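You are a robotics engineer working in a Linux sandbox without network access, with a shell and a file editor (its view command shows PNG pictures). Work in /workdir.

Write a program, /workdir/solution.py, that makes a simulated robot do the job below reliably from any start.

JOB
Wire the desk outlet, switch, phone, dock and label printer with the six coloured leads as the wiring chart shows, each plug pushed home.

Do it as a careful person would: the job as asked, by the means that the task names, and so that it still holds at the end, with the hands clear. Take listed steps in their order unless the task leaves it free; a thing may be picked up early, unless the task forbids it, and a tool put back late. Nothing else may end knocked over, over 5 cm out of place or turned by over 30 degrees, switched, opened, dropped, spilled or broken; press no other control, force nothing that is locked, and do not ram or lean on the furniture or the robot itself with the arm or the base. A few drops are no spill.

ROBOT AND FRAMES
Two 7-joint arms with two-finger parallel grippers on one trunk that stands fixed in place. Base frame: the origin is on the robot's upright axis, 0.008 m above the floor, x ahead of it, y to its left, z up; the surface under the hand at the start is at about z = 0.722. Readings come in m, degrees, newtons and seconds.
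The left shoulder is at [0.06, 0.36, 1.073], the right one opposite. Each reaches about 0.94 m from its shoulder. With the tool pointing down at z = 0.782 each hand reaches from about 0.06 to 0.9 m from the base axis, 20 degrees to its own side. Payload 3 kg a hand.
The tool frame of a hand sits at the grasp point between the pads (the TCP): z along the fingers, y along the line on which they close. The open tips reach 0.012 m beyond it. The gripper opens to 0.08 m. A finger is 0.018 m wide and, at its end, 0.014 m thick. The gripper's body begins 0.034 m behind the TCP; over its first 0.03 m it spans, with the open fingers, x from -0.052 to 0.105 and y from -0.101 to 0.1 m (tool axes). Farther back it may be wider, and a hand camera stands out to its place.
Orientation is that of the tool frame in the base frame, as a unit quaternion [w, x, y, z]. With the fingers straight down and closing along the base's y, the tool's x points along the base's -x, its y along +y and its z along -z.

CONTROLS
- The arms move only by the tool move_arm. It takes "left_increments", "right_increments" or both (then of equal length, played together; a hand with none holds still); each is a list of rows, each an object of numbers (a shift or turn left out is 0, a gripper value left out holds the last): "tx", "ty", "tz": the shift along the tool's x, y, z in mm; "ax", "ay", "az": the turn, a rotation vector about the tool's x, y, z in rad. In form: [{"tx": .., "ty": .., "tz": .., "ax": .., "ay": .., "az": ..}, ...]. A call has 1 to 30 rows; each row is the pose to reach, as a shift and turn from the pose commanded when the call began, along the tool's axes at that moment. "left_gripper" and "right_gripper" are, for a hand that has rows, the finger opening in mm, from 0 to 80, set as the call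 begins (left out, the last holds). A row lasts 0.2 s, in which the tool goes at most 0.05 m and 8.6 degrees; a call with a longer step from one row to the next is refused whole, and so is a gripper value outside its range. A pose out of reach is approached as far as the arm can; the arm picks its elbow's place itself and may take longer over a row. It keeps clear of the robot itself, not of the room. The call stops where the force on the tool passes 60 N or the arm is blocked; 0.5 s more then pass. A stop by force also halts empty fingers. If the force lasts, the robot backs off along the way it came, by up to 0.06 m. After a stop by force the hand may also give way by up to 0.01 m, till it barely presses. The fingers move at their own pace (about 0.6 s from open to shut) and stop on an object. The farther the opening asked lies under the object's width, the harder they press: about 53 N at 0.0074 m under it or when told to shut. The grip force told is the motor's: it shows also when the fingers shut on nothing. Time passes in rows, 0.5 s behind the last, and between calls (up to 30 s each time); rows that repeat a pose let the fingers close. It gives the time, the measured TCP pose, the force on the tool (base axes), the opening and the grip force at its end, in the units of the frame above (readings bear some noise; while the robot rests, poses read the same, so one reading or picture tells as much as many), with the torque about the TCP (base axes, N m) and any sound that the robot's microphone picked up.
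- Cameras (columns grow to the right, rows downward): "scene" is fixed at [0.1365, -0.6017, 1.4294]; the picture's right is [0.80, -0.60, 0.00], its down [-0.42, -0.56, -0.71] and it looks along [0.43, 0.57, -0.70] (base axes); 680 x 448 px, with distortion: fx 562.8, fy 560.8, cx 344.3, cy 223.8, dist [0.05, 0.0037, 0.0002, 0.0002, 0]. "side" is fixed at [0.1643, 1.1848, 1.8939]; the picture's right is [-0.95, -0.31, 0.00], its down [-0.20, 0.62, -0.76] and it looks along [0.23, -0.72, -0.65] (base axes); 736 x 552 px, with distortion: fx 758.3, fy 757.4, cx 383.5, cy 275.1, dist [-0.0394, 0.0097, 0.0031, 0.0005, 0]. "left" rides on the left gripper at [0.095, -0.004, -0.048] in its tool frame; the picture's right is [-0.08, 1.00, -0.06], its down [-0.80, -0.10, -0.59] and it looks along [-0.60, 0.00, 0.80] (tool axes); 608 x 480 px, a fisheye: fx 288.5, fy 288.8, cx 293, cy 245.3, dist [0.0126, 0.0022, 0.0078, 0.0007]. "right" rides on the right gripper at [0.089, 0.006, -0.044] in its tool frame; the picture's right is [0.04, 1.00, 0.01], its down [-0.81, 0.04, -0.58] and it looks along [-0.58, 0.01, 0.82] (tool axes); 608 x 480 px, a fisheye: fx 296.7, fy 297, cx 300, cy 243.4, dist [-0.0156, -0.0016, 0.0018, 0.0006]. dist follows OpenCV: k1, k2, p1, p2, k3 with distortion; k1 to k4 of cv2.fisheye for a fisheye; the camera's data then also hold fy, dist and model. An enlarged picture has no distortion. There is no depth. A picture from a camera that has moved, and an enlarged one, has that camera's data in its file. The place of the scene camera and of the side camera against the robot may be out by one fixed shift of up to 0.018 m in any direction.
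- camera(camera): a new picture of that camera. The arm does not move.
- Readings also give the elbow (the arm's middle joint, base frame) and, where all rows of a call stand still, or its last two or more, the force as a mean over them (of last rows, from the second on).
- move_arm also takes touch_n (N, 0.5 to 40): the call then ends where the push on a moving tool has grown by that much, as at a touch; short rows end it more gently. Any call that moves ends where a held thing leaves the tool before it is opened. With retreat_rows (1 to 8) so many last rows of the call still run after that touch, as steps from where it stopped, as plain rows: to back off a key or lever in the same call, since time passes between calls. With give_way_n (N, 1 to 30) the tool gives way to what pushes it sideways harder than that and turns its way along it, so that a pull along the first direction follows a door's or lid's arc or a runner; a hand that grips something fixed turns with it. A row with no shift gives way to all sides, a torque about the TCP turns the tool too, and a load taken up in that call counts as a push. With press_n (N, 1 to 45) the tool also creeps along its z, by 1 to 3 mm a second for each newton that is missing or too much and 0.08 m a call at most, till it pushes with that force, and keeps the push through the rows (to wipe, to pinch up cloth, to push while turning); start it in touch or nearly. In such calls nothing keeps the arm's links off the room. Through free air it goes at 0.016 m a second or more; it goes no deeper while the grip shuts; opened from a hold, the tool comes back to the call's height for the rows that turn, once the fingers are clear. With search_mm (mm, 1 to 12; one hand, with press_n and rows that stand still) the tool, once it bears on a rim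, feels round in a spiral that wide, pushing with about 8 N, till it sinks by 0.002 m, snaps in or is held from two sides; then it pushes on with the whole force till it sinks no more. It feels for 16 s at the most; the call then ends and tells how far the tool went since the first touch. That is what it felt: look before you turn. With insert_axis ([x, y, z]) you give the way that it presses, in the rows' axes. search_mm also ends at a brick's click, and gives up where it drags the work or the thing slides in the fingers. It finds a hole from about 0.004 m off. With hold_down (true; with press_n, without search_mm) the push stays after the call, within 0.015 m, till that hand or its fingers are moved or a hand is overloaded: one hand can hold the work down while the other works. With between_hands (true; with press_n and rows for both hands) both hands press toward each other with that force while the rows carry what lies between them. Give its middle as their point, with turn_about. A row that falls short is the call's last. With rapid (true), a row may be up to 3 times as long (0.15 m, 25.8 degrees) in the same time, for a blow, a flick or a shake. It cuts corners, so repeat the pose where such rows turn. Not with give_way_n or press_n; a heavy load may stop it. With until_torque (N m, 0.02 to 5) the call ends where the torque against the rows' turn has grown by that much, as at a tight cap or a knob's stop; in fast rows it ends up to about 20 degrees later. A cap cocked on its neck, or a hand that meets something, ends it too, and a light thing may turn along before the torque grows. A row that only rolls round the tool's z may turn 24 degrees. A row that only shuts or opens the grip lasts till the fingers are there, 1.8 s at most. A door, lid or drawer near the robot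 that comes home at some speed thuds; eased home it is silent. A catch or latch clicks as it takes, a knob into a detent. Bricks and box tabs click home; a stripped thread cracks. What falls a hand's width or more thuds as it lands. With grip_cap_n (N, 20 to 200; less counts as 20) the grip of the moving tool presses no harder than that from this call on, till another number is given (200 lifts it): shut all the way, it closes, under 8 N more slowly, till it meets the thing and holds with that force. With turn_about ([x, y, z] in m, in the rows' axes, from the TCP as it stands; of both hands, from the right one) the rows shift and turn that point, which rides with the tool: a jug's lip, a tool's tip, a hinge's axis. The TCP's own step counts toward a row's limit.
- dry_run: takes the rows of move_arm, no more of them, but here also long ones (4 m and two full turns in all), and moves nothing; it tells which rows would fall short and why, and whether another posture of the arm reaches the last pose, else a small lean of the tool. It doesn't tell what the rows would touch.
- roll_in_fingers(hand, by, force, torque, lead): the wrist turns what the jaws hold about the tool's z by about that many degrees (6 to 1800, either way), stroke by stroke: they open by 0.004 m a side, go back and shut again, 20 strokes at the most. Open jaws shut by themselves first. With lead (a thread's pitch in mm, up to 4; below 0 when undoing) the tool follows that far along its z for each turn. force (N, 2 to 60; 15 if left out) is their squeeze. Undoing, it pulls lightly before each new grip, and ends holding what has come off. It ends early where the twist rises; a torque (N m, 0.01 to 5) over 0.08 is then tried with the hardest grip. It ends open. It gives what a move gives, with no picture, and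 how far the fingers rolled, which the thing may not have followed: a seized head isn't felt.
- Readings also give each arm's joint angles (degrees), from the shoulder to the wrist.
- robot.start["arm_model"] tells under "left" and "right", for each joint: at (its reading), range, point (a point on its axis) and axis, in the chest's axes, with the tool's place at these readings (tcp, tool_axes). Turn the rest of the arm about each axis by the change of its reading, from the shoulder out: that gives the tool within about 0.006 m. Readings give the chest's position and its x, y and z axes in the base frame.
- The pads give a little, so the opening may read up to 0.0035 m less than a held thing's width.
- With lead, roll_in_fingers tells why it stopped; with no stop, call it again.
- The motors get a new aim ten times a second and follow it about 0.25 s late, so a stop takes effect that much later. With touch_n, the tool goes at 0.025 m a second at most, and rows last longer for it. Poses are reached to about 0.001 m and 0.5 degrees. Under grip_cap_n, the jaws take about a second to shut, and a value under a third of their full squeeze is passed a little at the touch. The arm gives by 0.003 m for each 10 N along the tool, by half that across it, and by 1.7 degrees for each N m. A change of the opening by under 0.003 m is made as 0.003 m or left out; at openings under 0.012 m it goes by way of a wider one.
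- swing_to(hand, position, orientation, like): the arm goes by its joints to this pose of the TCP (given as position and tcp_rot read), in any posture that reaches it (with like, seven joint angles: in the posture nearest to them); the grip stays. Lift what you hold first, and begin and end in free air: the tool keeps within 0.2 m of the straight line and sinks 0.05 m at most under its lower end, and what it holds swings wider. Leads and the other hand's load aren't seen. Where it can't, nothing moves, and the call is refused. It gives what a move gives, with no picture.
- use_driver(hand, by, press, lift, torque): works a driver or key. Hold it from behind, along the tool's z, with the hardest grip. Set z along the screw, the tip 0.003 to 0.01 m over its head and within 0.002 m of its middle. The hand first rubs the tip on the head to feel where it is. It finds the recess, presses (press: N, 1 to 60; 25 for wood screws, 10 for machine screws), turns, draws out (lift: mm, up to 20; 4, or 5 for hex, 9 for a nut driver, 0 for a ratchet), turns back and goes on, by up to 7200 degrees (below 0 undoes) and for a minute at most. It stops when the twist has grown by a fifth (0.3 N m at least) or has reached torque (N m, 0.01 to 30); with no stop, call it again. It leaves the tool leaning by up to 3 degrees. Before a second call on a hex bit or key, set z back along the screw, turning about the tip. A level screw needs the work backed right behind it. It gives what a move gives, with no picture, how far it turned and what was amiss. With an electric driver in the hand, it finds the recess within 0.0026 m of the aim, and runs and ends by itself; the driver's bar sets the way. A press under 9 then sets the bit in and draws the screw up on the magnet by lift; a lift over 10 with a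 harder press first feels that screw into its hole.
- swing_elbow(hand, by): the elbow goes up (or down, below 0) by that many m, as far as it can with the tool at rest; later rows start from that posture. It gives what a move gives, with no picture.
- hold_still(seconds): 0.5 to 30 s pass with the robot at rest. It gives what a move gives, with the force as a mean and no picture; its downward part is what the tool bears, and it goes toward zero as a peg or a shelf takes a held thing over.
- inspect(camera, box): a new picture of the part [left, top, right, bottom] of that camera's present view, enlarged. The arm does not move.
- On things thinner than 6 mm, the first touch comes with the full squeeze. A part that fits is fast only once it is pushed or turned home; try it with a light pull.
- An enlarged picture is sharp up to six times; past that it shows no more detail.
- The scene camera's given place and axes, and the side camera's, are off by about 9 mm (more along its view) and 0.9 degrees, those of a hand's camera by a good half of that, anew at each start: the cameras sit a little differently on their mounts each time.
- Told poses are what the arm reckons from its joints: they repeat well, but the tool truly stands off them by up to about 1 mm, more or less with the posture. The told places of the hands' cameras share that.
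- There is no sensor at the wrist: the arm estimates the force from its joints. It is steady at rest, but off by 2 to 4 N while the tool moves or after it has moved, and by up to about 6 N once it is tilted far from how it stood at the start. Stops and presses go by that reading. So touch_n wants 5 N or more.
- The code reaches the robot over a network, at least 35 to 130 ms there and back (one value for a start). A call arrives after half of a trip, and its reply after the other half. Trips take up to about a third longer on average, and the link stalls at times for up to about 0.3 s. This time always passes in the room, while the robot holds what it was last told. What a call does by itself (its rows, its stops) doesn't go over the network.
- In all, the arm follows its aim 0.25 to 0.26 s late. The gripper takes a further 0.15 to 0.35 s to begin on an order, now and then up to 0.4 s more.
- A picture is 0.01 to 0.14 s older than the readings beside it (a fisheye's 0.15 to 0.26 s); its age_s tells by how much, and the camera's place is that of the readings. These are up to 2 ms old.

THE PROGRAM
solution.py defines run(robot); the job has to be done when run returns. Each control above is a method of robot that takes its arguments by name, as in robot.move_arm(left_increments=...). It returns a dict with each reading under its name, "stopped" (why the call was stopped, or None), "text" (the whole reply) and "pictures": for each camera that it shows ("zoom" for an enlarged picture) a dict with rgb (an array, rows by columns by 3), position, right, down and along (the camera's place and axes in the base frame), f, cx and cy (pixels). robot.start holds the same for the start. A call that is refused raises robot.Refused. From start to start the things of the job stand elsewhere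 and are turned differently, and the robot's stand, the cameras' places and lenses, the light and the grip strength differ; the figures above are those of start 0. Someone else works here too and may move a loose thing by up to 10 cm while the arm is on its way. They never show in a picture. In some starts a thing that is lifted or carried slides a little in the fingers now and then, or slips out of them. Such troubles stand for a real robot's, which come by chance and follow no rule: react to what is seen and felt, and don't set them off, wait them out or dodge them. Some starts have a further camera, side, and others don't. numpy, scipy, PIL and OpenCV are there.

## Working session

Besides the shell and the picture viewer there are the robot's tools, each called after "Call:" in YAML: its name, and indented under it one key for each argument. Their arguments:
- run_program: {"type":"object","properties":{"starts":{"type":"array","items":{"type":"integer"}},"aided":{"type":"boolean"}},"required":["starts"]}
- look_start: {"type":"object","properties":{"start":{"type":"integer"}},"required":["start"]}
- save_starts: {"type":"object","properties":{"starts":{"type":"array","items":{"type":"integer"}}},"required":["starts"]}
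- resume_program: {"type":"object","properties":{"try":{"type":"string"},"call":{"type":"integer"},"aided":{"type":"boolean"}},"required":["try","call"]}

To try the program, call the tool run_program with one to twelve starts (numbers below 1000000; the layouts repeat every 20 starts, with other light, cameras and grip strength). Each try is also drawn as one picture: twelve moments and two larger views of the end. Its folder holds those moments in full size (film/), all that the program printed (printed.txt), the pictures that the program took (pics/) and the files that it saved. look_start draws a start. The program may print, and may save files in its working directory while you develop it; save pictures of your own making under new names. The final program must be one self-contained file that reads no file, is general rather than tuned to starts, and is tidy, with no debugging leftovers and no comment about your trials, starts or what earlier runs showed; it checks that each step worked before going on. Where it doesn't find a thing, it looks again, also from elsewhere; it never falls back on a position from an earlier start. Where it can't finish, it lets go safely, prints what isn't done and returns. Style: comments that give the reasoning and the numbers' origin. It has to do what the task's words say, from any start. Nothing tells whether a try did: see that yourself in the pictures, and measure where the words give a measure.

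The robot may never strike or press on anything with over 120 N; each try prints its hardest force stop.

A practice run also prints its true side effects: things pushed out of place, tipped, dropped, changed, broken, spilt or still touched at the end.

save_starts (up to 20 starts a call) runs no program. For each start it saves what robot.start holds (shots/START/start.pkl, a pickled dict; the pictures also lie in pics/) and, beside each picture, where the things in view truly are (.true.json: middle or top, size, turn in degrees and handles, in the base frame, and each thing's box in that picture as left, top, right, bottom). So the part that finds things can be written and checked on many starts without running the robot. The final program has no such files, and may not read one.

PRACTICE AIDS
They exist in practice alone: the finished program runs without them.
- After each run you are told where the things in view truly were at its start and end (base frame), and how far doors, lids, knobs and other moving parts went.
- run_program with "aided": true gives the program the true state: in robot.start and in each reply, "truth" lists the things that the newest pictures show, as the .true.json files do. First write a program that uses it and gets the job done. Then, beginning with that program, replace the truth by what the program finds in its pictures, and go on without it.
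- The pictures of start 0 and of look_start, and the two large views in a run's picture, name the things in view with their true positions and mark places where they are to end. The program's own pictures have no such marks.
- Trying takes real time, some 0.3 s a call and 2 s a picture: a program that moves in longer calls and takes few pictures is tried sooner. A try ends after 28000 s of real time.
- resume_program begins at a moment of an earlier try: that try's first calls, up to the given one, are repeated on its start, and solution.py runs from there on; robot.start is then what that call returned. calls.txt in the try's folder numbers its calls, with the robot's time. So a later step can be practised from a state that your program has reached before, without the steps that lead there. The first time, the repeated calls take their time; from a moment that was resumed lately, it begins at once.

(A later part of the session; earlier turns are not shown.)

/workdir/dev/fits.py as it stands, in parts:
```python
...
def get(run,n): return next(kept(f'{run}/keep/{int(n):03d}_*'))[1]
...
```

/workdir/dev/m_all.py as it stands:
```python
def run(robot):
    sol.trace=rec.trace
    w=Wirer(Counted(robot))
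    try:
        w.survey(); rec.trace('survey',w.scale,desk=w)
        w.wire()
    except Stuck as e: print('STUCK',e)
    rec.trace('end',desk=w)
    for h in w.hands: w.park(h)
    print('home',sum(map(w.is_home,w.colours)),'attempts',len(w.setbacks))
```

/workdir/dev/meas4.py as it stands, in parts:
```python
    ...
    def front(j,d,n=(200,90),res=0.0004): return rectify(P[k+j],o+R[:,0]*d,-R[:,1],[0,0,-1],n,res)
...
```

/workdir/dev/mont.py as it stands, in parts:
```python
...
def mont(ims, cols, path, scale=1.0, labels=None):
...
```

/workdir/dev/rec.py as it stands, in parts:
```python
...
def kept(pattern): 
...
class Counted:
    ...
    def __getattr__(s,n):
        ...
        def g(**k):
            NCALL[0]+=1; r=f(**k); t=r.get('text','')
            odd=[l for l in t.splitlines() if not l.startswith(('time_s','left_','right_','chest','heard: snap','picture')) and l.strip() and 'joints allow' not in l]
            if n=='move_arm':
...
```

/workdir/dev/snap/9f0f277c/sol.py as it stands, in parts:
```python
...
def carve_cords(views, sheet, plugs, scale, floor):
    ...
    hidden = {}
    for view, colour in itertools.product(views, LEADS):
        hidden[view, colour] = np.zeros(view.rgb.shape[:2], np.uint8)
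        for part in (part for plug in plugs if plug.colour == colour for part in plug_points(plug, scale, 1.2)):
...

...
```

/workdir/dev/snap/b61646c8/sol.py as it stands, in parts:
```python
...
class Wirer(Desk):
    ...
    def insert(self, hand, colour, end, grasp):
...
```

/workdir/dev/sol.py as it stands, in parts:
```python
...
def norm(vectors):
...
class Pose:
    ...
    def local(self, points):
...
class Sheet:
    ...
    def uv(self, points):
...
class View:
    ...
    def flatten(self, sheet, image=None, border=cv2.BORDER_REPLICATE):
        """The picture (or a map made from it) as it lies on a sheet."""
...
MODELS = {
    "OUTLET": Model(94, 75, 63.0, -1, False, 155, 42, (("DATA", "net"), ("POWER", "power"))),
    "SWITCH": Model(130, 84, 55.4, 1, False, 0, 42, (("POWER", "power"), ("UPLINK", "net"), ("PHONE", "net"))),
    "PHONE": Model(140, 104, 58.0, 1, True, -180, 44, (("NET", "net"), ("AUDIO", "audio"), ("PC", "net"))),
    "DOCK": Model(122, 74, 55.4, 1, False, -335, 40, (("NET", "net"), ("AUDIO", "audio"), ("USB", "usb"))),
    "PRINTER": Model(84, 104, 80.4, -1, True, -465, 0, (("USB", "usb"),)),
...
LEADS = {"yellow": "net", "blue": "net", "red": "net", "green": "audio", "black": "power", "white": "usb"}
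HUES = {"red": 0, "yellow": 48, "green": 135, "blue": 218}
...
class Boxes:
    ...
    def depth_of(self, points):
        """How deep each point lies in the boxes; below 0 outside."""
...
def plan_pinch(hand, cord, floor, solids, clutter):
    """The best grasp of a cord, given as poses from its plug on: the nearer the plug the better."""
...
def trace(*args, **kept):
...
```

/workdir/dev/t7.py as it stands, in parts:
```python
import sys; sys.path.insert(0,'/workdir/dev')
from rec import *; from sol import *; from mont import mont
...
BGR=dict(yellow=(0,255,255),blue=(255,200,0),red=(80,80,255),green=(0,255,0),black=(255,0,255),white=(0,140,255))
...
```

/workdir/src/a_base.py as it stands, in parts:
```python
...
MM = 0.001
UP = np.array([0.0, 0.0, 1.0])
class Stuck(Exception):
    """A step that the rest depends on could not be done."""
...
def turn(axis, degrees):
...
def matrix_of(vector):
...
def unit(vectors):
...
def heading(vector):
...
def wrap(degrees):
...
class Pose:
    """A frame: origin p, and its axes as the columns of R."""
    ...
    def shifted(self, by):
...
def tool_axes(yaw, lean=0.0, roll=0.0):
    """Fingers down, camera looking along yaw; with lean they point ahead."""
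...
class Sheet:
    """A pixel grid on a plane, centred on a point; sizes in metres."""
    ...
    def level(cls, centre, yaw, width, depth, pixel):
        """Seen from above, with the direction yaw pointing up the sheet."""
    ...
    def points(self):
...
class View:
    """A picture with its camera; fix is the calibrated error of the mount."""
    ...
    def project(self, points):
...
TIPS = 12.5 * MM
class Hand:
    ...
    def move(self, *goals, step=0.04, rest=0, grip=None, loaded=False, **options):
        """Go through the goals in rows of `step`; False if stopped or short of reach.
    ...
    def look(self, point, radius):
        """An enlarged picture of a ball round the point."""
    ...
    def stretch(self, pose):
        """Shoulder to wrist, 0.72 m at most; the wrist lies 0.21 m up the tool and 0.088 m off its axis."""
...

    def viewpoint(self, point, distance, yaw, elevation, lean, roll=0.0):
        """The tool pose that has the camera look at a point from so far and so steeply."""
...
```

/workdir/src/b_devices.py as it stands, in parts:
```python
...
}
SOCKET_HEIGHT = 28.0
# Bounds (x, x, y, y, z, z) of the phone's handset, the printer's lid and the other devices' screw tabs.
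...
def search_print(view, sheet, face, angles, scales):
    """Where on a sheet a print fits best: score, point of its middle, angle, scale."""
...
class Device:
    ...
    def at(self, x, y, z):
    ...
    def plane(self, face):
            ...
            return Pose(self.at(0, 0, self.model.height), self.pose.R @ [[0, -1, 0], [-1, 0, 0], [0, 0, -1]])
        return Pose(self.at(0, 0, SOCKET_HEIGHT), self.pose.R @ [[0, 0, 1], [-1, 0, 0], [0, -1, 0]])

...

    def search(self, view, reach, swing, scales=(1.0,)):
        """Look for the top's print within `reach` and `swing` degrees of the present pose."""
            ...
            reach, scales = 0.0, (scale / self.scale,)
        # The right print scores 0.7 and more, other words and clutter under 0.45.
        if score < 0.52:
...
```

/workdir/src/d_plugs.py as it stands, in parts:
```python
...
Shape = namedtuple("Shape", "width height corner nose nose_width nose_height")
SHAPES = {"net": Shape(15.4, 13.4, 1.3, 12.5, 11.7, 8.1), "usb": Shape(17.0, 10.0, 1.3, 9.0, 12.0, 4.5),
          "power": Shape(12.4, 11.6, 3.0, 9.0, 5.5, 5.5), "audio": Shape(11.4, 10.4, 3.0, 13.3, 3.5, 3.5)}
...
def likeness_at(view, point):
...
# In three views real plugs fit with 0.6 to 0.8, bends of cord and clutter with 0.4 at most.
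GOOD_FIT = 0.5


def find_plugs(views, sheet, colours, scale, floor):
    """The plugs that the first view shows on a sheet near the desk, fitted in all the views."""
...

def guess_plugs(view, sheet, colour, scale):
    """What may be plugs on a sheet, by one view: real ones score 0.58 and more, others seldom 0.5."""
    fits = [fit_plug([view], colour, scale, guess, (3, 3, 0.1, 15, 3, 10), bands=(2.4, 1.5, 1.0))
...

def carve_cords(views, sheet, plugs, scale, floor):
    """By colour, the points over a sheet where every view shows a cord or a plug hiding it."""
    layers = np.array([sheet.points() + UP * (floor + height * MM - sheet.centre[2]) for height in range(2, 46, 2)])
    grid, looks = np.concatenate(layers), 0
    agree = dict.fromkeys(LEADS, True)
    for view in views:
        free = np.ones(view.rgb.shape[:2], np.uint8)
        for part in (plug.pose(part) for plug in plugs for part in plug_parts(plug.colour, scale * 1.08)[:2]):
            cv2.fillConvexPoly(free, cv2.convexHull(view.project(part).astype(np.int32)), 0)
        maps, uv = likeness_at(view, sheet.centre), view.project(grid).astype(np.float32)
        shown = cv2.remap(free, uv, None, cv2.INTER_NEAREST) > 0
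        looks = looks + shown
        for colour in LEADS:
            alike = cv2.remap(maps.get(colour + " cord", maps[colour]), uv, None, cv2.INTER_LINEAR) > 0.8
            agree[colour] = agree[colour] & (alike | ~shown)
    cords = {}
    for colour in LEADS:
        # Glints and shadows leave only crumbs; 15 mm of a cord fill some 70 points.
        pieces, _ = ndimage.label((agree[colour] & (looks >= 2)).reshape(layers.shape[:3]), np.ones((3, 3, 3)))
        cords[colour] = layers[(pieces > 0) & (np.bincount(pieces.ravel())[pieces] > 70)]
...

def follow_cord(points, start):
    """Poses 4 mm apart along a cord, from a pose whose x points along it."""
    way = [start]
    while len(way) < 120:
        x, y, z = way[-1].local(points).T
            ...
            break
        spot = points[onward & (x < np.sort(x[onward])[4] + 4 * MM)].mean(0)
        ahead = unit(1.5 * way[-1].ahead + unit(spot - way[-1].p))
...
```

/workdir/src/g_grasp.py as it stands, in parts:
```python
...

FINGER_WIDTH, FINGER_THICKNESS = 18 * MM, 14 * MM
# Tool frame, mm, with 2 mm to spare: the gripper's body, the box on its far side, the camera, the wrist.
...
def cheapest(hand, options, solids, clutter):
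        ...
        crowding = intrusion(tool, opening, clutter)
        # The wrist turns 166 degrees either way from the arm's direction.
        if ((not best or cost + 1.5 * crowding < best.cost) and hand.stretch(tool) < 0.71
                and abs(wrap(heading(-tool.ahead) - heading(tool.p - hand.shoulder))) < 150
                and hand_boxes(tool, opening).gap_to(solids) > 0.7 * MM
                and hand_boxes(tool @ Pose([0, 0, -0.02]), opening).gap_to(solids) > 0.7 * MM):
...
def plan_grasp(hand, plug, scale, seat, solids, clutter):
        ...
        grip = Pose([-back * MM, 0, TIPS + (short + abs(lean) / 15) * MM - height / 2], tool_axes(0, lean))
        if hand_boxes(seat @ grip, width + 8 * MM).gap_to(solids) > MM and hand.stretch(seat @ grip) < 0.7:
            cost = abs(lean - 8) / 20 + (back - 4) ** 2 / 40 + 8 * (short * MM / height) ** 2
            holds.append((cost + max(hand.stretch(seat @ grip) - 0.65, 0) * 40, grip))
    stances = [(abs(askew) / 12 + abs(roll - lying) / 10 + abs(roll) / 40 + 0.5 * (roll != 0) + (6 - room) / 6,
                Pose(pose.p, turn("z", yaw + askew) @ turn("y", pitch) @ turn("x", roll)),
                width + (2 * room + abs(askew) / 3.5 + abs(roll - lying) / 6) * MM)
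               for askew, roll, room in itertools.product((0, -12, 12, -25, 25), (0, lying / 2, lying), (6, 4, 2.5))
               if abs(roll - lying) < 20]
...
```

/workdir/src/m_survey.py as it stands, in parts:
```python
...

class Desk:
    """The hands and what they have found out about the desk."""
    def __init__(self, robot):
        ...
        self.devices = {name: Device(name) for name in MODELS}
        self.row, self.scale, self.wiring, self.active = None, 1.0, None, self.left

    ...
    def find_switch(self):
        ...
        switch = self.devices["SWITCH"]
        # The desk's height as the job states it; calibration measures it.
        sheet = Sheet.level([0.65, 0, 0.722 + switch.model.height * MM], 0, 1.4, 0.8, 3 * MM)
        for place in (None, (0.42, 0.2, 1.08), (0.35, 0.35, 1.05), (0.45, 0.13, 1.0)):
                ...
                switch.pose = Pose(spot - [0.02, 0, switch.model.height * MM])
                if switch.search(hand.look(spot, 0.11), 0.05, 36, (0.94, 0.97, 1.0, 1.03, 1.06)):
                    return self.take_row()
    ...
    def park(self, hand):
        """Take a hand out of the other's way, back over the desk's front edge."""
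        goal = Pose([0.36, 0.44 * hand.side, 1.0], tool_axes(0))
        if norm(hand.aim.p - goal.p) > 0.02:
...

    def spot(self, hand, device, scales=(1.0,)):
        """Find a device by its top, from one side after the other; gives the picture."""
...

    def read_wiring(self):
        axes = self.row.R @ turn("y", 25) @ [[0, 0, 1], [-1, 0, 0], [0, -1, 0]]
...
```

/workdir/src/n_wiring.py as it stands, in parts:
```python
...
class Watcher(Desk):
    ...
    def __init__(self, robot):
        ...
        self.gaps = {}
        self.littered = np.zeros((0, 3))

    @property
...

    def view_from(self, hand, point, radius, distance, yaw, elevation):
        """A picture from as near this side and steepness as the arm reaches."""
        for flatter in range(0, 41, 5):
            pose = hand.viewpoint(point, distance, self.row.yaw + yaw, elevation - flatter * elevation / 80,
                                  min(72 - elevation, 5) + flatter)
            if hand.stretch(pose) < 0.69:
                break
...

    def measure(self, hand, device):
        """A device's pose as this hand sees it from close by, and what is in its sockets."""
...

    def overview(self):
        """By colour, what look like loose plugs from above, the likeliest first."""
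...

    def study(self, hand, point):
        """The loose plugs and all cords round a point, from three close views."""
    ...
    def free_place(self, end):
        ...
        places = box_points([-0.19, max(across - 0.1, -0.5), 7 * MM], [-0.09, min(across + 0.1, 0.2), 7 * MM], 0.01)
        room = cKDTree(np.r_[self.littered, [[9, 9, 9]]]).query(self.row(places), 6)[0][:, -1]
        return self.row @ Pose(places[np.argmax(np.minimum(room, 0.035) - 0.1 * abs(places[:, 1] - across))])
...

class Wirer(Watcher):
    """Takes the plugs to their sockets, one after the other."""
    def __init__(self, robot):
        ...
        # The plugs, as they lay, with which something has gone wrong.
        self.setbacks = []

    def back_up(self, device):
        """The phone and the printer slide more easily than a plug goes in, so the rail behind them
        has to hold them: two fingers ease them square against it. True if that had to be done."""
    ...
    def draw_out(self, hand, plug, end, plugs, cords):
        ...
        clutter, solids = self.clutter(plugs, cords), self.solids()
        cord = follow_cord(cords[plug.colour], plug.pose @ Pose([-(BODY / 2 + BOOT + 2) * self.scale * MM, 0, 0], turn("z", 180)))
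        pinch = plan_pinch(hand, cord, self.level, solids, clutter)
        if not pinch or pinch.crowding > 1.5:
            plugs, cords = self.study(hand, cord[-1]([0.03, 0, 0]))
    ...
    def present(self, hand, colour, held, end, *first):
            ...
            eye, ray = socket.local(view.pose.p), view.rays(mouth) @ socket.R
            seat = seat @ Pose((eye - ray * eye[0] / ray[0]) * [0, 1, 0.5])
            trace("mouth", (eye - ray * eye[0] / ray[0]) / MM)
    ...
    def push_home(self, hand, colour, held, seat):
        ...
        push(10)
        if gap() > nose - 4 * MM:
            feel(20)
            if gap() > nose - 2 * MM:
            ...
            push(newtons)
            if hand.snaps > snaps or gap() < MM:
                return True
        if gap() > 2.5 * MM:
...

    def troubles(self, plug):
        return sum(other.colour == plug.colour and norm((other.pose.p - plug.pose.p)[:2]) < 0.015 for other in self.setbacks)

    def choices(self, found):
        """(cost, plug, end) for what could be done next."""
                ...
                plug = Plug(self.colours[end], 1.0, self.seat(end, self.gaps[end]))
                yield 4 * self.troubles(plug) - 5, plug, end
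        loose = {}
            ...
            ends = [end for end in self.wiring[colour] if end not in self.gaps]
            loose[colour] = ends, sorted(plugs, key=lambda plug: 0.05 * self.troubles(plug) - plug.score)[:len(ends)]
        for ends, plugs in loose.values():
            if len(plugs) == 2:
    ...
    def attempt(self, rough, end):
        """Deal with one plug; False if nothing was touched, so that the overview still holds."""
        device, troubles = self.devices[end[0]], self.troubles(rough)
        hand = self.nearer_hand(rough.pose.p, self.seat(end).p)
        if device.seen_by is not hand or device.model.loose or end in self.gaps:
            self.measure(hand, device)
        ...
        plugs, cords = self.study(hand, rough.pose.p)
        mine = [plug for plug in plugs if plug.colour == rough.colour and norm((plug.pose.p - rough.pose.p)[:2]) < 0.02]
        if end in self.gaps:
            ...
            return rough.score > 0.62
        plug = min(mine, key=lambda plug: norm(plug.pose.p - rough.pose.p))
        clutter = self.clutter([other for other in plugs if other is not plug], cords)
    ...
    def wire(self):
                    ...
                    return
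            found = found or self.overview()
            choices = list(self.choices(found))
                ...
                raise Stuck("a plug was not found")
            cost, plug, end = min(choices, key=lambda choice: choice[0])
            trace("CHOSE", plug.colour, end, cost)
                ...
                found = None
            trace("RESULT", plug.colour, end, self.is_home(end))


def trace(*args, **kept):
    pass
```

View /workdir/v/a.png

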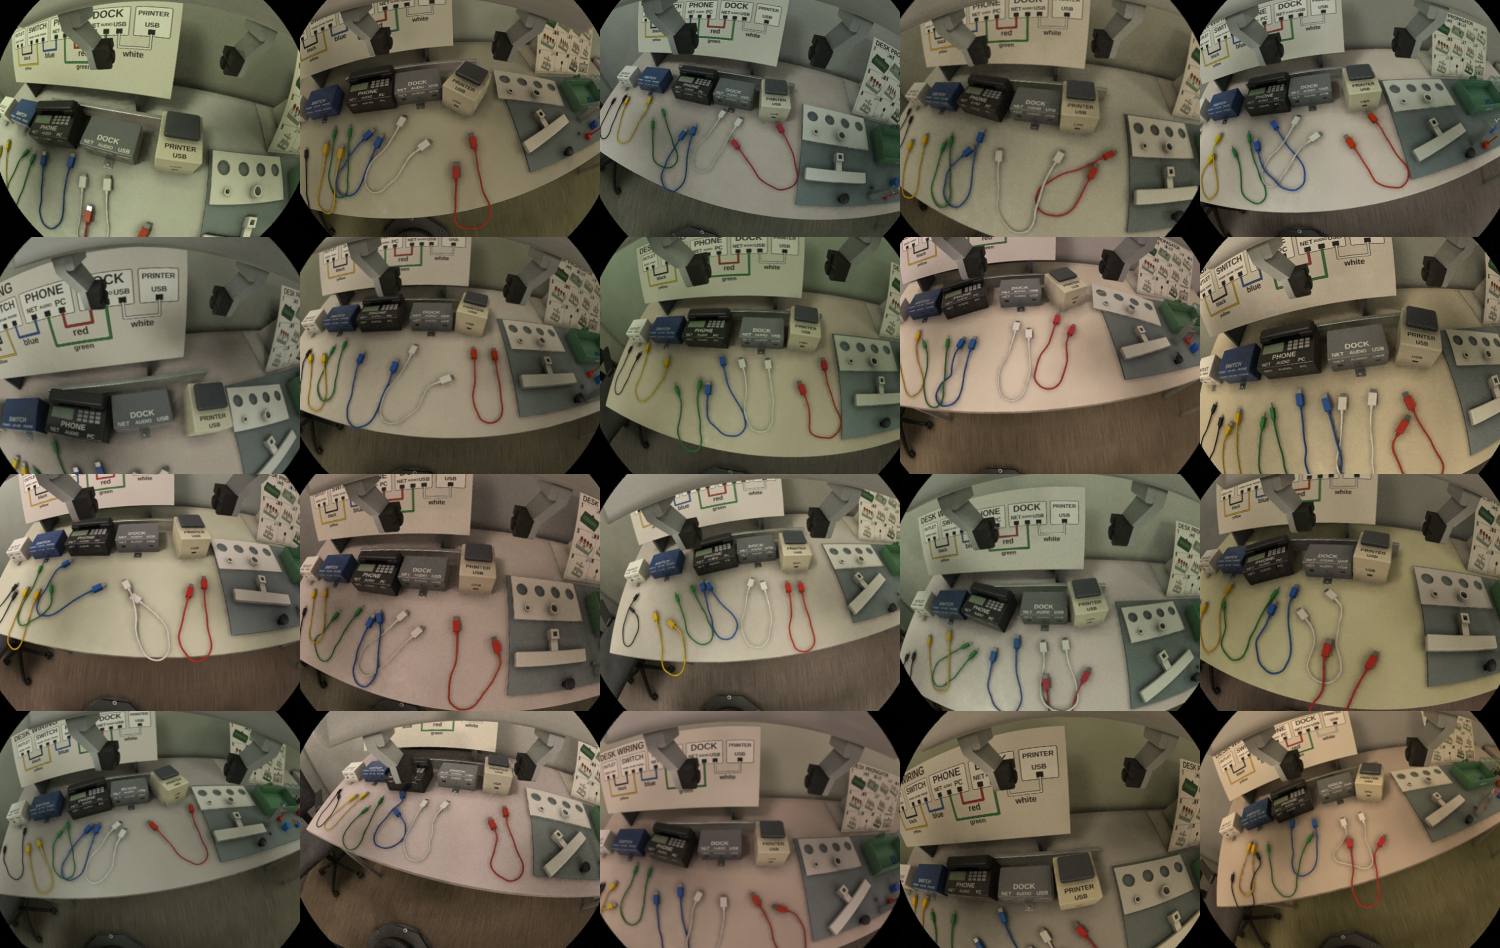

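```bash
cd /workdir && cat > dev/ed.py <<'E'
def sub(f,old,new,n=1):
    p='/workdir/src/'+f; s=open(p).read()
    assert s.count(old)==n,(f,s.count(old),old[:80])
    open(p,'w').write(s.replace(old,new))
def between(f,start,end,new):
    p='/workdir/src/'+f; s=open(p).read()
    assert s.count(start)==1,(f,s.count(start),start)
    i=s.index(start); j=s.index(end,i+1) if end else len(s)
    open(p,'w').write(s[:i]+new+s[j:])
E
python3 - <<'E' 2>&1 | tail
import sys; sys.path.insert(0,'dev')
from ed import *
between('a_base.py','    def viewpoint(',None,'''    def bearing(self, point):
        return heading(point - self.shoulder)

    def reaches(self, pose):
        """The wrist turns up to 119 degrees to the left of the arm's bearing, and farther to the right."""
        return self.stretch(pose) < 0.705 and -120 < wrap(heading(-pose.ahead) - self.bearing(pose.p)) < 105

    def viewpoint(self, point, distance, yaw, elevation, lean, roll=0.0):
        """The tool pose that has the camera look at a point from so far and, as reach allows, so steeply."""
        yaw = min(yaw, self.bearing(point) + 100)
        R, sight = tool_axes(yaw, lean, roll), (turn("z", yaw) @ turn("y", elevation))[:, 0]
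        hinge = unit(np.cross(point - self.shoulder, UP))
        for tipped in np.radians(range(0, 37, 3)):
            pose = Pose(point, matrix_of(hinge * tipped)) @ Pose(-distance * sight - R @ self.mount.p, R)
            if self.stretch(pose) < 0.69:
                break
        return pose
''')
sub('b_devices.py','SOCKET_HEIGHT = 28.0','SOCKET_HEIGHT = 28.6')
sub('b_devices.py','''        return Pose(self.at(0, 0, SOCKET_HEIGHT), self.pose.R''','''        # The words and the sockets' rims stand a little proud of the front.
        return Pose(self.at(-0.5, 0, SOCKET_HEIGHT), self.pose.R''')
between('b_devices.py','    def search(self','        # The right print scores','''    def search(self, view, reach, swing, sizes=(1.0,)):
        """Look for the top's print within `reach` and `swing` degrees of the present pose.

        A print that looks larger than it should, by one of the `sizes`, is that much nearer."""
        before, eye = self.pose, view.pose.p
        for pixel, angles in ((0.9 * MM, np.arange(-swing, swing + 1, 3.0)), (0.4 * MM, np.arange(-2, 2.1, 0.5))):
            sheet = Sheet.level(self.label, self.pose.yaw, 0.15 + 2 * reach, 0.13 + 2 * reach, pixel)
            score, point, angle, scale = search_print(view, sheet, self.top, angles, self.scale * np.array(sizes))
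            self.pose = Pose(self.pose.p, turn("z", angle) @ self.pose.R)
            self.pose = self.pose.shifted(eye + (point - eye) * self.scale / scale - self.label)
            reach, sizes = 0.0, (1.0,)
''')
sub('d_plugs.py','Shape(17.0, 10.0, 1.3','Shape(17.3, 10.6, 1.3')
between('d_plugs.py','def carve_cords','    cords = {}','''def carve_cords(views, sheet, plugs, scale, floor):
    """By colour, the points over a sheet where two views show a cord, and the rest at least a plug hiding it."""
    layers = np.array([sheet.points() + UP * (floor + height * MM - sheet.centre[2]) for height in range(2, 46, 2)])
    grid, looks = np.concatenate(layers), dict.fromkeys(LEADS, 0)
    for view, colour in itertools.product(views, LEADS):
        maps = likeness_at(view, sheet.centre)
        votes = np.where(maps.get(colour + " cord", maps[colour]) > 0.8, 1, -9).astype(np.float32)
        for plug in plugs:
            for part, mistakable in zip(plug_parts(plug.colour, scale * 1.08), (plug.colour == colour, colour not in HUES)):
                hull = cv2.convexHull(view.project(plug.pose(part)).astype(np.int32))
                hidden = cv2.fillConvexPoly(np.zeros(votes.shape, np.uint8), hull, 1) > 0
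                votes[hidden] = 0 if mistakable else np.maximum(votes[hidden], 0)
        looks[colour] += cv2.remap(votes, pictured(view, grid), None, cv2.INTER_NEAREST)
''')
sub('d_plugs.py','''    for view, colour in itertools.product(views, LEADS):
        maps =''','''    pixels = {view: view.project(grid).astype(np.float32) for view in views}
    for view, colour in itertools.product(views, LEADS):
        maps =''')
sub('d_plugs.py','pictured(view, grid)','pixels[view]')
sub('d_plugs.py','(agree[colour] & (looks >= 2))','(looks[colour] >= 2)')
sub('g_grasp.py','FINGER_WIDTH, FINGER_THICKNESS = 18 * MM, 14 * MM','FINGER_WIDTH, FINGER_THICKNESS = 18 * MM, 16.5 * MM')
between('g_grasp.py','        # The wrist turns 166','                and hand_boxes(tool, opening)','''        if ((not best or cost + 1.5 * crowding < best.cost) and hand.reaches(tool)
''')
sub('g_grasp.py','and hand.stretch(seat @ grip) < 0.7:','and hand.reaches(seat @ grip):')
sub('g_grasp.py','(0, -12, 12, -25, 25), (0, lying / 2, lying), (6, 4, 2.5))','(0, -8, 8, -15, 15), (0, lying / 2, lying), (6, 4.5, 3.5))')
sub('g_grasp.py','abs(askew) / 12 +','abs(askew) / 8 +')
sub('m_survey.py','''class Desk:''','''# The kit's scale, the desk's height and an uncalibrated camera each change how large a print looks.
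UNSURE_SIZES = np.arange(0.88, 1.17, 0.02)


class Desk:''')
sub('m_survey.py','36, (0.94, 0.97, 1.0, 1.03, 1.06))','36, UNSURE_SIZES)')
sub('m_survey.py','''"""Take a hand out of the other's way, back over the desk's front edge."""
        goal = Pose([0.36, 0.44 * hand.side, 1.0]''','''"""Take a hand up and out of the other's way."""
        goal = Pose([0.47, 0.55 * hand.side, 1.0]''')
between('m_survey.py','    def spot(self','    def read_wiring','''    def spot(self, hand, device, sizes=(1.0,)):
        """Find a device by its top, from one side after the other; gives the picture."""
        for yaw, elevation in ((0, 62), (25, 55), (-25, 55), (0, 45)):
            self.travel(hand, hand.viewpoint(device.label, 0.26, self.row.yaw + yaw, elevation, 0), grip=0.08)
            if device.search(hand.look(device.label, 0.17), 0.11, 54, sizes):
                view = hand.look(device.label, 0.08)
                if device.search(view, 0.01, 3, sizes):
                    return view
        raise Stuck(f"the {device.name.lower()} was not found")

    def locate(self, hand, device):
        device.fit([device.sight(self.spot(hand, device), device.top)], "xyt")

    def calibrate(self, hand, device):
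        if not any(self.try_calibration(hand, device) for _ in range(3)):
            raise Stuck(f"the {hand.name} camera could not be calibrated")

    def try_calibration(self, hand, device):
        """The camera sits some 5 mm off its told place. Views of one fixed print, with the wrist
        turned about all three axes, give that error, and then the desk's height and the scale."""
        self.spot(hand, device, UNSURE_SIZES)
        views = []
        for distance, yaw, elevation, lean, roll in (
                (0.25, 0, 60, 0, 0), (0.2, 60, 55, 0, 0), (0.22, 0, 55, 0, 24), (0.2, -60, 55, 0, 0),
                (0.22, 0, 55, 0, -24), (0.22, 0, 70, -18, 0), (0.2, 0, 38, 24, 0), (0.18, 28, 38, 8, 0),
                (0.18, -28, 38, 8, 0), (0.17, 0, 42, 0, 0)):
            hand.move(hand.viewpoint(device.label, distance, device.pose.yaw + yaw, elevation, lean, roll), rest=4)
            views.append(hand.look(device.at(8, 0, 45), 0.08))
        height, sizes = None, UNSURE_SIZES
        for _ in range(2):
            views = [View(view.shot, hand.fix) for view in views]
            sightings = [device.sight(view, device.top) for view in views if device.search(view, 0.02, 3, sizes)]
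            if sum(len(marks) > 2 for _, _, marks in sightings) < 7:
                return False
            fix, miss = fit_mount(sightings, height)
            trace("mount", hand.name, fix * np.repeat([1000, 57.3], 3), miss / MM, len(sightings))
            if miss > MM:
                return False
            hand.fix = fix
            device.fit([(View(view.shot, fix), face, marks) for view, face, marks in sightings], "xyzts")
            height, sizes = height or self.feel_top(hand, device), (1.0,)
        low = [View(view.shot, hand.fix) for view in views[-4:]]
        misfit = device.fit([device.sight(view, face) for view in low for face in (device.top, device.front)], "xyzts")
        return height is not None and misfit < MM

    def feel_top(self, hand, device):
        """The height of a device's top, by a light touch of the shut fingers on its print."""
        # Turned to the right, the gripper's body stays off the taller neighbour on that side.
        for lean in np.radians([0, 8, 16, 24]):
            tips = TIPS * np.cos(lean) + 6.5 * MM * np.sin(lean)
            on_top = Pose(device.label + tips * UP, tool_axes(device.pose.yaw - 30, np.degrees(lean)))
            if hand.stretch(on_top) < 0.69:
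                break
        hand.move(on_top.shifted(0.05 * UP), step=0.02, grip=0.004, rest=4)
        hand.move(on_top.shifted(9 * MM * UP), step=5 * MM, touch_n=7)
        touched = not hand.move(on_top.shifted(-10 * MM * UP), step=MM, touch_n=7, loaded=True)
        height = hand.pose.p[2] - tips
        hand.move(on_top.shifted(0.05 * UP), rest=3)
        return height if touched else None

''')
E
```

```text
(no output)
```

```bash
cd /workdir && python3 - <<'E' 2>&1 | tail
import sys; sys.path.insert(0,'dev')
from ed import *
sub('m_survey.py','''        hand.move(on_top.shifted(9 * MM * UP), step=5 * MM, touch_n=7)
        touched = not hand.move(on_top.shifted(-10 * MM * UP), step=MM, touch_n=7, loaded=True)
''','''        free = (hand.move(on_top.shifted(9 * MM * UP), step=5 * MM, rest=2, touch_n=7)
                and hand.move(on_top.shifted(-10 * MM * UP), step=MM, touch_n=7, loaded=True))
''')
sub('m_survey.py','return height if touched else None','return None if free else height')
sub('m_survey.py','''self.feel_top(hand, device), (1.0,)
''','''self.feel_top(hand, device), (1.0,)
            if height is None:
                return False
''')
sub('m_survey.py','''        misfit = device.fit([device.sight(view, face) for view in low for face in (device.top, device.front)], "xyzts")
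        return height is not None and misfit < MM
''','''        return device.fit([device.sight(view, face) for view in low for face in (device.top, device.front)], "xyzts") < MM
''')
between('n_wiring.py','    def view_from','    def measure','''    def view_from(self, hand, point, radius, distance, yaw, elevation):
        """A picture of a ball round the point; yaw counts from the row's direction."""
        self.travel(hand, hand.viewpoint(point, distance, self.row.yaw + yaw, elevation, min(72 - elevation, 5)), grip=0.08)
        return hand.look(point, radius)

''')
between('n_wiring.py','    def overview','    def study','''    def overview(self, yaw, elevation):
        """By colour, what look like loose plugs from above, the likeliest first."""
        # The leads lie within 0.45 m to either side of the row's middle.
        middles = [self.row([-0.14, y, 7 * MM]) for y in sorted((0.14, -0.14, -0.42), reverse=self.active is self.left)]
        views = [self.view_from(self.nearer_hand(middle), middle, 0.19, 0.33, yaw, elevation) for middle in middles]
        sheets = [Sheet.level(middle, self.row.yaw, 0.36, 0.32, 1.25 * MM) for middle in middles]
        self.threads = {colour: np.concatenate([cord_points(view, sheet, colour) for view, sheet in zip(views, sheets)])
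                        for colour in LEADS}
        found = {colour: self.loose_plugs(colour, views, sheets) for colour, ends in self.wiring.items()
                 if not all(end in self.gaps for end in ends)}
        trace("scan", views=views, middles=middles, plugs=[plug for plugs in found.values() for plug in plugs[:3]], desk=self)
        return found

    def loose_plugs(self, colour, views, sheets):
        seated, solids, plugs = self.seated(), self.solids(), []
        guesses = [plug for view, sheet in zip(views, sheets) for plug in guess_plugs(view, sheet, colour, self.scale)
                   if all(norm(np.cross(other.pose.p - view.pose.p, unit(plug.pose.p - view.pose.p))) > 9 * MM
                          for other in seated if other.colour == colour or colour not in HUES)]
        for plug in sorted(guesses, key=lambda plug: -plug.score):
            if solids.depth_of(plug.pose.p[None]) < 0 and all(norm(plug.pose.p - other.pose.p) > 11 * MM for other in plugs):
                plugs.append(plug)
        known = [plug for plug in seated + plugs if plug.colour == colour and plug.score > SURE_GUESS]
        if len(known) == 1:
            # A plug that other cords lie across is found at the end of its own cord.
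            cord = follow_cord(self.threads[colour], cord_start(known[0], self.scale, sheets[0].centre[2]))
            if len(cord) > 40:
                plugs.append(Plug(colour, SURE_GUESS, cord[-3]))
        return sorted(plugs, key=lambda plug: -plug.score)

''')
sub('n_wiring.py','''        self.littered = np.zeros((0, 3))
''','''        # By colour, points of the cords as last seen from above.
        self.threads = {}
''')
sub('n_wiring.py','cKDTree(np.r_[self.littered, [[9, 9, 9]]])','cKDTree(np.concatenate(list(self.threads.values())))')
sub('n_wiring.py','plug.pose @ Pose([-(BODY / 2 + BOOT + 2) * self.scale * MM, 0, 0], turn("z", 180)))','cord_start(plug, self.scale))')
sub('d_plugs.py','''def guess_plugs(view, sheet, colour, scale):
    """What may be plugs on a sheet, by one view: real ones score 0.58 and more, others seldom 0.5."""''','''def guess_plugs(view, sheet, colour, scale):
    """What may be plugs on a sheet, by one view."""''')
sub('d_plugs.py','''GOOD_FIT = 0.5
''','''GOOD_FIT = 0.5
# In one view from afar, uncovered plugs fit with 0.58 and more, other things seldom with 0.5.
SURE_GUESS = 0.56
''')
sub('d_plugs.py','''def follow_cord(''','''def cord_points(view, sheet, colour):
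    maps = likeness_at(view, sheet.centre)
    return sheet.points()[view.flatten(sheet, maps.get(colour + " cord", maps[colour]), cv2.BORDER_CONSTANT) > 0.6]


def cord_start(plug, scale, height=None):
    """The pose, pointing along the cord, where that leaves a plug's boot, or at a height under there."""
    start = plug.pose @ Pose([-(BODY / 2 + BOOT + 2) * scale * MM, 0, 0], turn("z", 180))
    return start.shifted(UP * (height - start.p[2])) if height else start


def follow_cord(''')
E
cat > dev/t14.py <<'E'
import sys; sys.path.insert(0,'/workdir/dev')
from rec import *; from sol import *; import sol; from mont import mont
cv2.setNumThreads(1)
from t7 import BGR
ims=[]; stat={}
for f,d in kept(sys.argv[1]):
    w=d['desk']; V=d['views']; ys=(0.14,-0.14,-0.42)
    if w.row.local(V[0].pose.p)[1]<-0.14: ys=ys[::-1]
    S=[Sheet.level(w.row([-0.14,y,7*MM]),w.row.yaw,0.36,0.32,1.25*MM) for y in ys]
    for c in LEADS:
        known=[p for p in w.seated()+d['plugs'] if p.colour==c and p.score>0.58]
        if len(known)!=2 or known[1].score==1: continue
        T=np.concatenate([cord_points(v,s,c) for v,s in zip(V,S)])
        cord=follow_cord(T,cord_start(known[0],w.scale,S[0].centre[2]))
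        e=norm(cord[max(len(cord)-3,0)].p-known[1].pose.p); stat.setdefault(c,[]).append('%d/%d'%(e*1000,len(cord)))
        if e>0.035 and len(ims)<15:
            sh=Sheet.level(w.row([-0.14,w.row.local(known[0].pose.p+known[1].pose.p-w.row.p)[1]/2,0]),w.row.yaw,0.36,0.32,1.2*MM)
            im=np.zeros((*sh.shape,3),np.uint8)
            for u in sh.uv(T).astype(int): cv2.circle(im,u,0,BGR[c])
            for p in cord: cv2.circle(im,sh.uv(p.p).astype(int),1,(255,255,255),-1)
            cv2.circle(im,sh.uv(known[1].pose.p).astype(int),8,(255,255,255)); cv2.putText(im,f[23:34],(2,12),0,0.4,(0,255,255)); ims.append(im)
for c in stat: print(c,*stat[c])
mont(ims,5,'/workdir/v/a.png')
E
dev/build.sh dev/m_all.py; time python3 dev/t14.py '012_start1[2478]/keep/*_scan.pkl' 2>&1 | tail
```

```text
yellow 105/27 173/23 174/23 4/82 9/85 4/84 6/85 7/84 3/81 4/77 3/77 6/79 5/80 160/44 8/83 7/82
blue 2/80 6/79 4/80 5/79 3/79 2/80 5/80 5/76 5/78 3/77 5/76 106/55 101/56 4/81 4/79 3/79 194/37 6/82 5/82 3/82 5/82 2/81 7/80 9/80 10/81 9/81 6/80 6/79 4/77 6/77 2/76 2/76 3/80 6/80 5/80 5/80 4/78 2/78 6/77 3/83 4/83 5/83 5/82 5/82 2/82 6/83 6/82 6/82 5/82 1/81 209/26 4/77 5/78
red 5/78 2/79 5/81 3/80 5/81 3/78 6/79 128/19 128/19 128/19 128/19 128/19 128/19 128/19 128/19 128/19 128/19 127/19 128/19 128/19 308/1 4/78 2/77 4/78 4/78 2/75 4/76 5/77 4/77 2/76 4/77 5/77 6/77 285/1 3/79 3/80 4/80 3/79 4/80 5/80 3/79 7/80 4/77 5/77 4/77 5/76 4/77
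green 1/73 4/74 2/74 5/74 3/74 4/74 4/75 4/74 2/73 3/74 1/74 3/71 5/72 1/70 2/72 2/71 182/32 182/32 182/32 182/32 182/32 182/32 2/69 1/68 2/68 4/67 2/76 4/77 0/77 3/77 4/78 3/78 3/77 4/78 3/73 4/77 3/77 4/77 2/75
black 8/77 159/25 158/24 156/24 161/25 158/24 161/25 158/24 162/25 144/25 151/26 169/30 6/72 5/72 3/71 3/72 4/72 4/72 3/71 3/71 6/72 4/74 7/76 145/27 144/25 169/28 167/27 169/28 141/21 5/76
white 22/73 22/71 22/72 22/71 26/71 24/69 157/38 157/39 157/39 157/38 157/38 157/38 157/39 157/39 157/38 157/38 157/38 157/38 21/68 21/71 4/76 5/75 5/76 6/76 4/75 23/75 23/75 25/74 23/75 24/72 25/72 23/72 22/72 26/71 23/72 24/72 22/72 27/71 25/71 26/71 9/79 21/74
real	0m15.105s
user	0m14.542s
sys	0m0.224s
```

View /workdir/v/a.png

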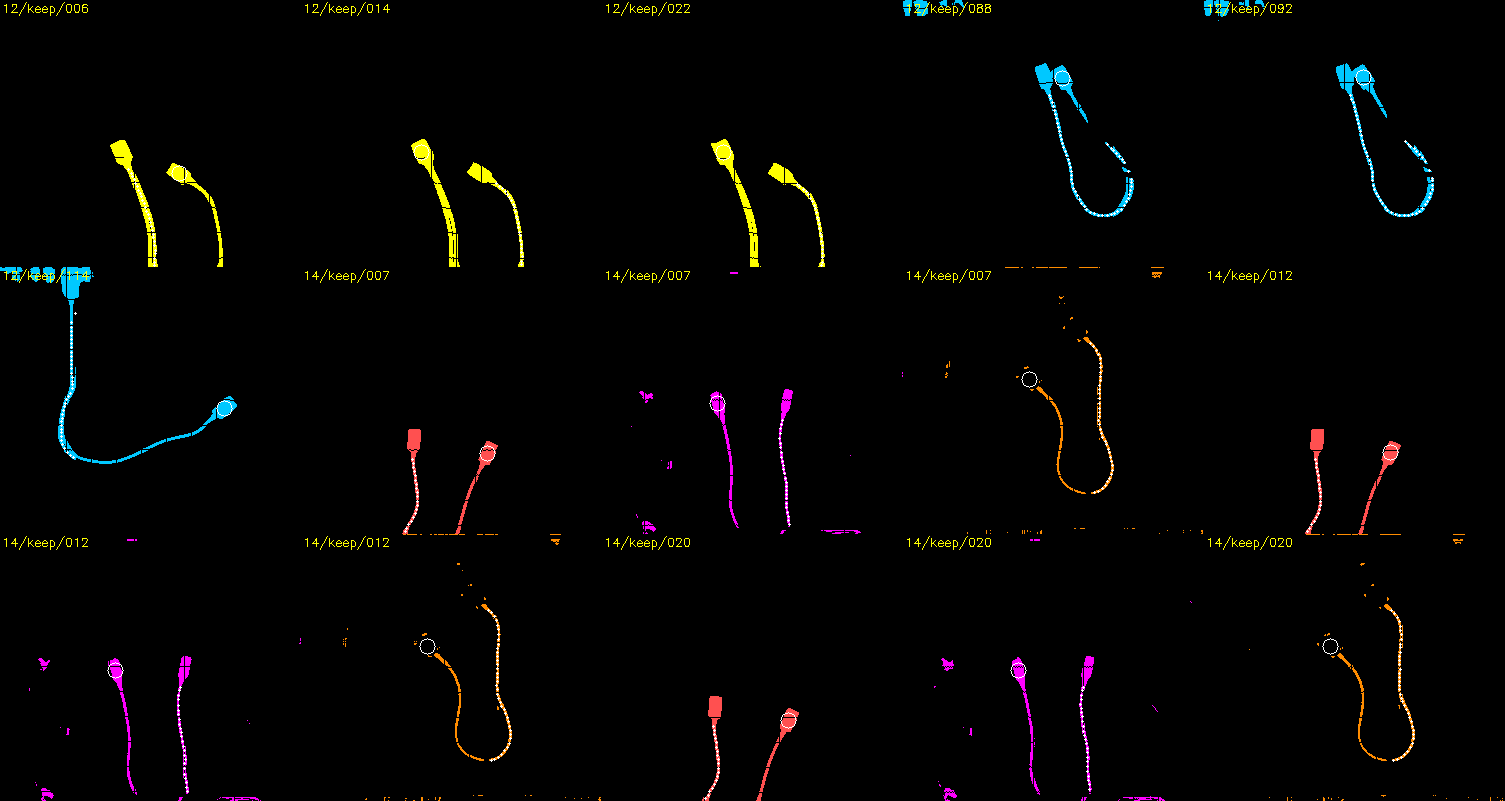

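```bash
cd /workdir && python3 - <<'E' 2>&1 | tail
import sys; sys.path.insert(0,'dev')
from ed import *
between('d_plugs.py','    while len(way) < 120','        spot = points','''    # A whole cord takes some 80 steps.
    while len(way) < 86:
        x, y, z = way[-1].local(points).T
        # Keeping the direction finds the way through crossings and across hidden stretches.
        for fan in (0.35, 0.8):
            onward = (x > 2 * MM) & (x < 25 * MM) & (np.hypot(y, z / 1.5) < 2.5 * MM + fan * x)
            if onward.sum() >= 5:
                break
        else:
            break
''')
sub('n_wiring.py','* [0, 1, 0.5])','* [0, 1, 1])')
sub('n_wiring.py','''            if hand.snaps > snaps or gap() < MM:
''','''            if hand.snaps > snaps:
''')
sub('n_wiring.py','''        if gap() > nose - 4 * MM:
            feel(20)''','''        if gap() > 0.72 * nose:
            feel(20)''')
sub('n_wiring.py','''        self.setbacks = []
''','''        self.setbacks = []
        # Supposed plugs that a closer look didn't find.
        self.phantoms = []
''')
between('n_wiring.py','        pinch = plan_pinch(hand, cord, self.level','        if not pinch or','''        if len(cord) < 4:
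            return
        pinch = plan_pinch(hand, cord, self.level, solids, clutter)
''')
between('n_wiring.py','    def troubles(','    def choices','''    def hand_for(self, plug, end):
        """The nearer hand that reaches both a plug and its socket; the other gets a turn after setbacks."""
        poses = [Pose(pose.p, tool_axes(pose.yaw, 15)) for pose in (plug.pose, self.seat(end))]
        able = sorted((hand for hand in self.hands if all(map(hand.reaches, poses))),
                      key=lambda hand: max(map(hand.stretch, poses)))
        return able[times_among(self.setbacks, plug) // 3 % len(able)] if able else self.nearer_hand(plug.pose.p)

''')
sub('n_wiring.py','''class Wirer(Watcher):''','''def times_among(plugs, plug):
    return sum(other.colour == plug.colour and norm((other.pose.p - plug.pose.p)[:2]) < 0.015 for other in plugs)


class Wirer(Watcher):''')
sub('n_wiring.py','''            loose[colour] = ends, sorted(plugs, key=lambda plug: 0.05 * self.troubles(plug) - plug.score)[:len(ends)]
''','''            plugs = [plug for plug in plugs if times_among(self.phantoms, plug) < (1 if plug.score < SURE_GUESS else 3)]
            loose[colour] = ends, plugs[:len(ends)]
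''')
sub('n_wiring.py','self.troubles(plug)','times_among(self.setbacks, plug)',2)
between('n_wiring.py','        device, troubles = self.devices','        if device.seen_by','''        device, hand, troubles = self.devices[end[0]], self.hand_for(rough, end), times_among(self.setbacks, rough)
''')
between('n_wiring.py','        mine = [plug for','        plug = min(mine','''        last = any(other in self.gaps for other in self.wiring[rough.colour])
        mine = [plug for plug in plugs if plug.colour == rough.colour
                and norm((plug.pose.p - rough.pose.p)[:2]) < (0.045 if last else 0.02)
                and all(norm(plug.pose.p - other.pose.p) > 9 * MM for other in self.seated())]
        if end in self.gaps:
            mine = [rough._replace(pose=self.seat(end, self.gaps[end]))]
            plugs = [plug for plug in plugs if norm(plug.pose.p - mine[0].pose.p) > 9 * MM]
        if not mine:
            self.phantoms.append(rough)
            if troubles and rough.score >= SURE_GUESS:
                self.draw_out(hand, rough, end, plugs, cords)
            return rough.score >= SURE_GUESS
''')
between('n_wiring.py','            found = found or self.overview()','            cost, plug, end = min','''            for yaw, elevation in ((0, 84), (0, 84), (40, 66), (-40, 66), (0, 55)):
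                found = found or self.overview(yaw, elevation)
                choices = list(self.choices(found))
                if choices:
                    break
                found = None
            else:
                raise Stuck("a plug was not found")
''')
sub('n_wiring.py','''self.is_home(end))


def trace''','''self.is_home(end))
        raise Stuck("too many attempts failed")

    def stand_clear(self):
        """Set down whatever is still held, and take both hands away from the work."""
        hand = self.active
        if hand.reading[hand.name + "_grip_force"] > 10 and hand.opening > MM:
            hand.move(Pose([*hand.aim.p[:2], self.level + 0.02], hand.aim.R), step=4 * MM, touch_n=8)
            self.let_go(hand, hand.opening + 10 * MM)
        self.park(hand)


def run(robot):
    wirer = Wirer(robot)
    try:
        wirer.survey()
        wirer.wire()
    except (Stuck, robot.Refused) as trouble:
        print(f"Stopped: {trouble}.")
    finally:
        wirer.stand_clear()
    missing = [f"{name} {port}" for name, model in MODELS.items() for index, (port, _) in enumerate(model.ports)
               if not wirer.is_home((name, index))]
    print("Not plugged home: " + ", ".join(missing) if missing else "All twelve plugs are home.")


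def trace''')
sub('m_survey.py','self.row, self.scale, self.wiring, self.active = None, 1.0, None, self.left','''# The desk's height as the job states it serves until it has been measured.
        self.row, self.scale, self.wiring, self.active = Pose([0, 0, 0.722]), 1.0, None, self.left''')
sub('m_survey.py','''        # The desk's height as the job states it; calibration measures it.
        sheet = Sheet.level([0.65, 0, 0.722 +''','''        sheet = Sheet.level([0.65, 0, self.level +''')
E
cat > dev/m_all.py <<'E'
def run(robot):
    sol.trace=rec.trace
    sol.run(Counted(robot))
E
sed -i "s/and 'joints allow' not in l\]/and 'allow a turn' not in l]/" dev/rec.py
dev/build.sh dev/m_all.py; time python3 dev/t14.py '012_start1[2478]/keep/*_scan.pkl' 2>&1 | tail | tr ' ' '\n' | awk -F/ '$1>35' | tr '\n' ' '; python3 dev/t7.py 1 012_start14 137 139 14 012_start18 85 36 26 2>&1 | tail -5
```

```text
yellow 105/27 173/23 174/23 blue 106/55 101/56 209/26 red 128/19 128/19 128/19 128/19 128/19 128/19 128/19 128/19 128/19 128/19 127/19 128/19 128/19 green 182/33 176/35 175/35 182/33 182/33 182/33 black 168/27 164/25 166/26 166/26 164/25 166/26 168/26 166/26 144/25 151/26 169/30 145/27 144/25 169/28 167/27 169/28 141/21 white 
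real	0m14.976s
user	0m14.891s
sys	0m0.170s
```

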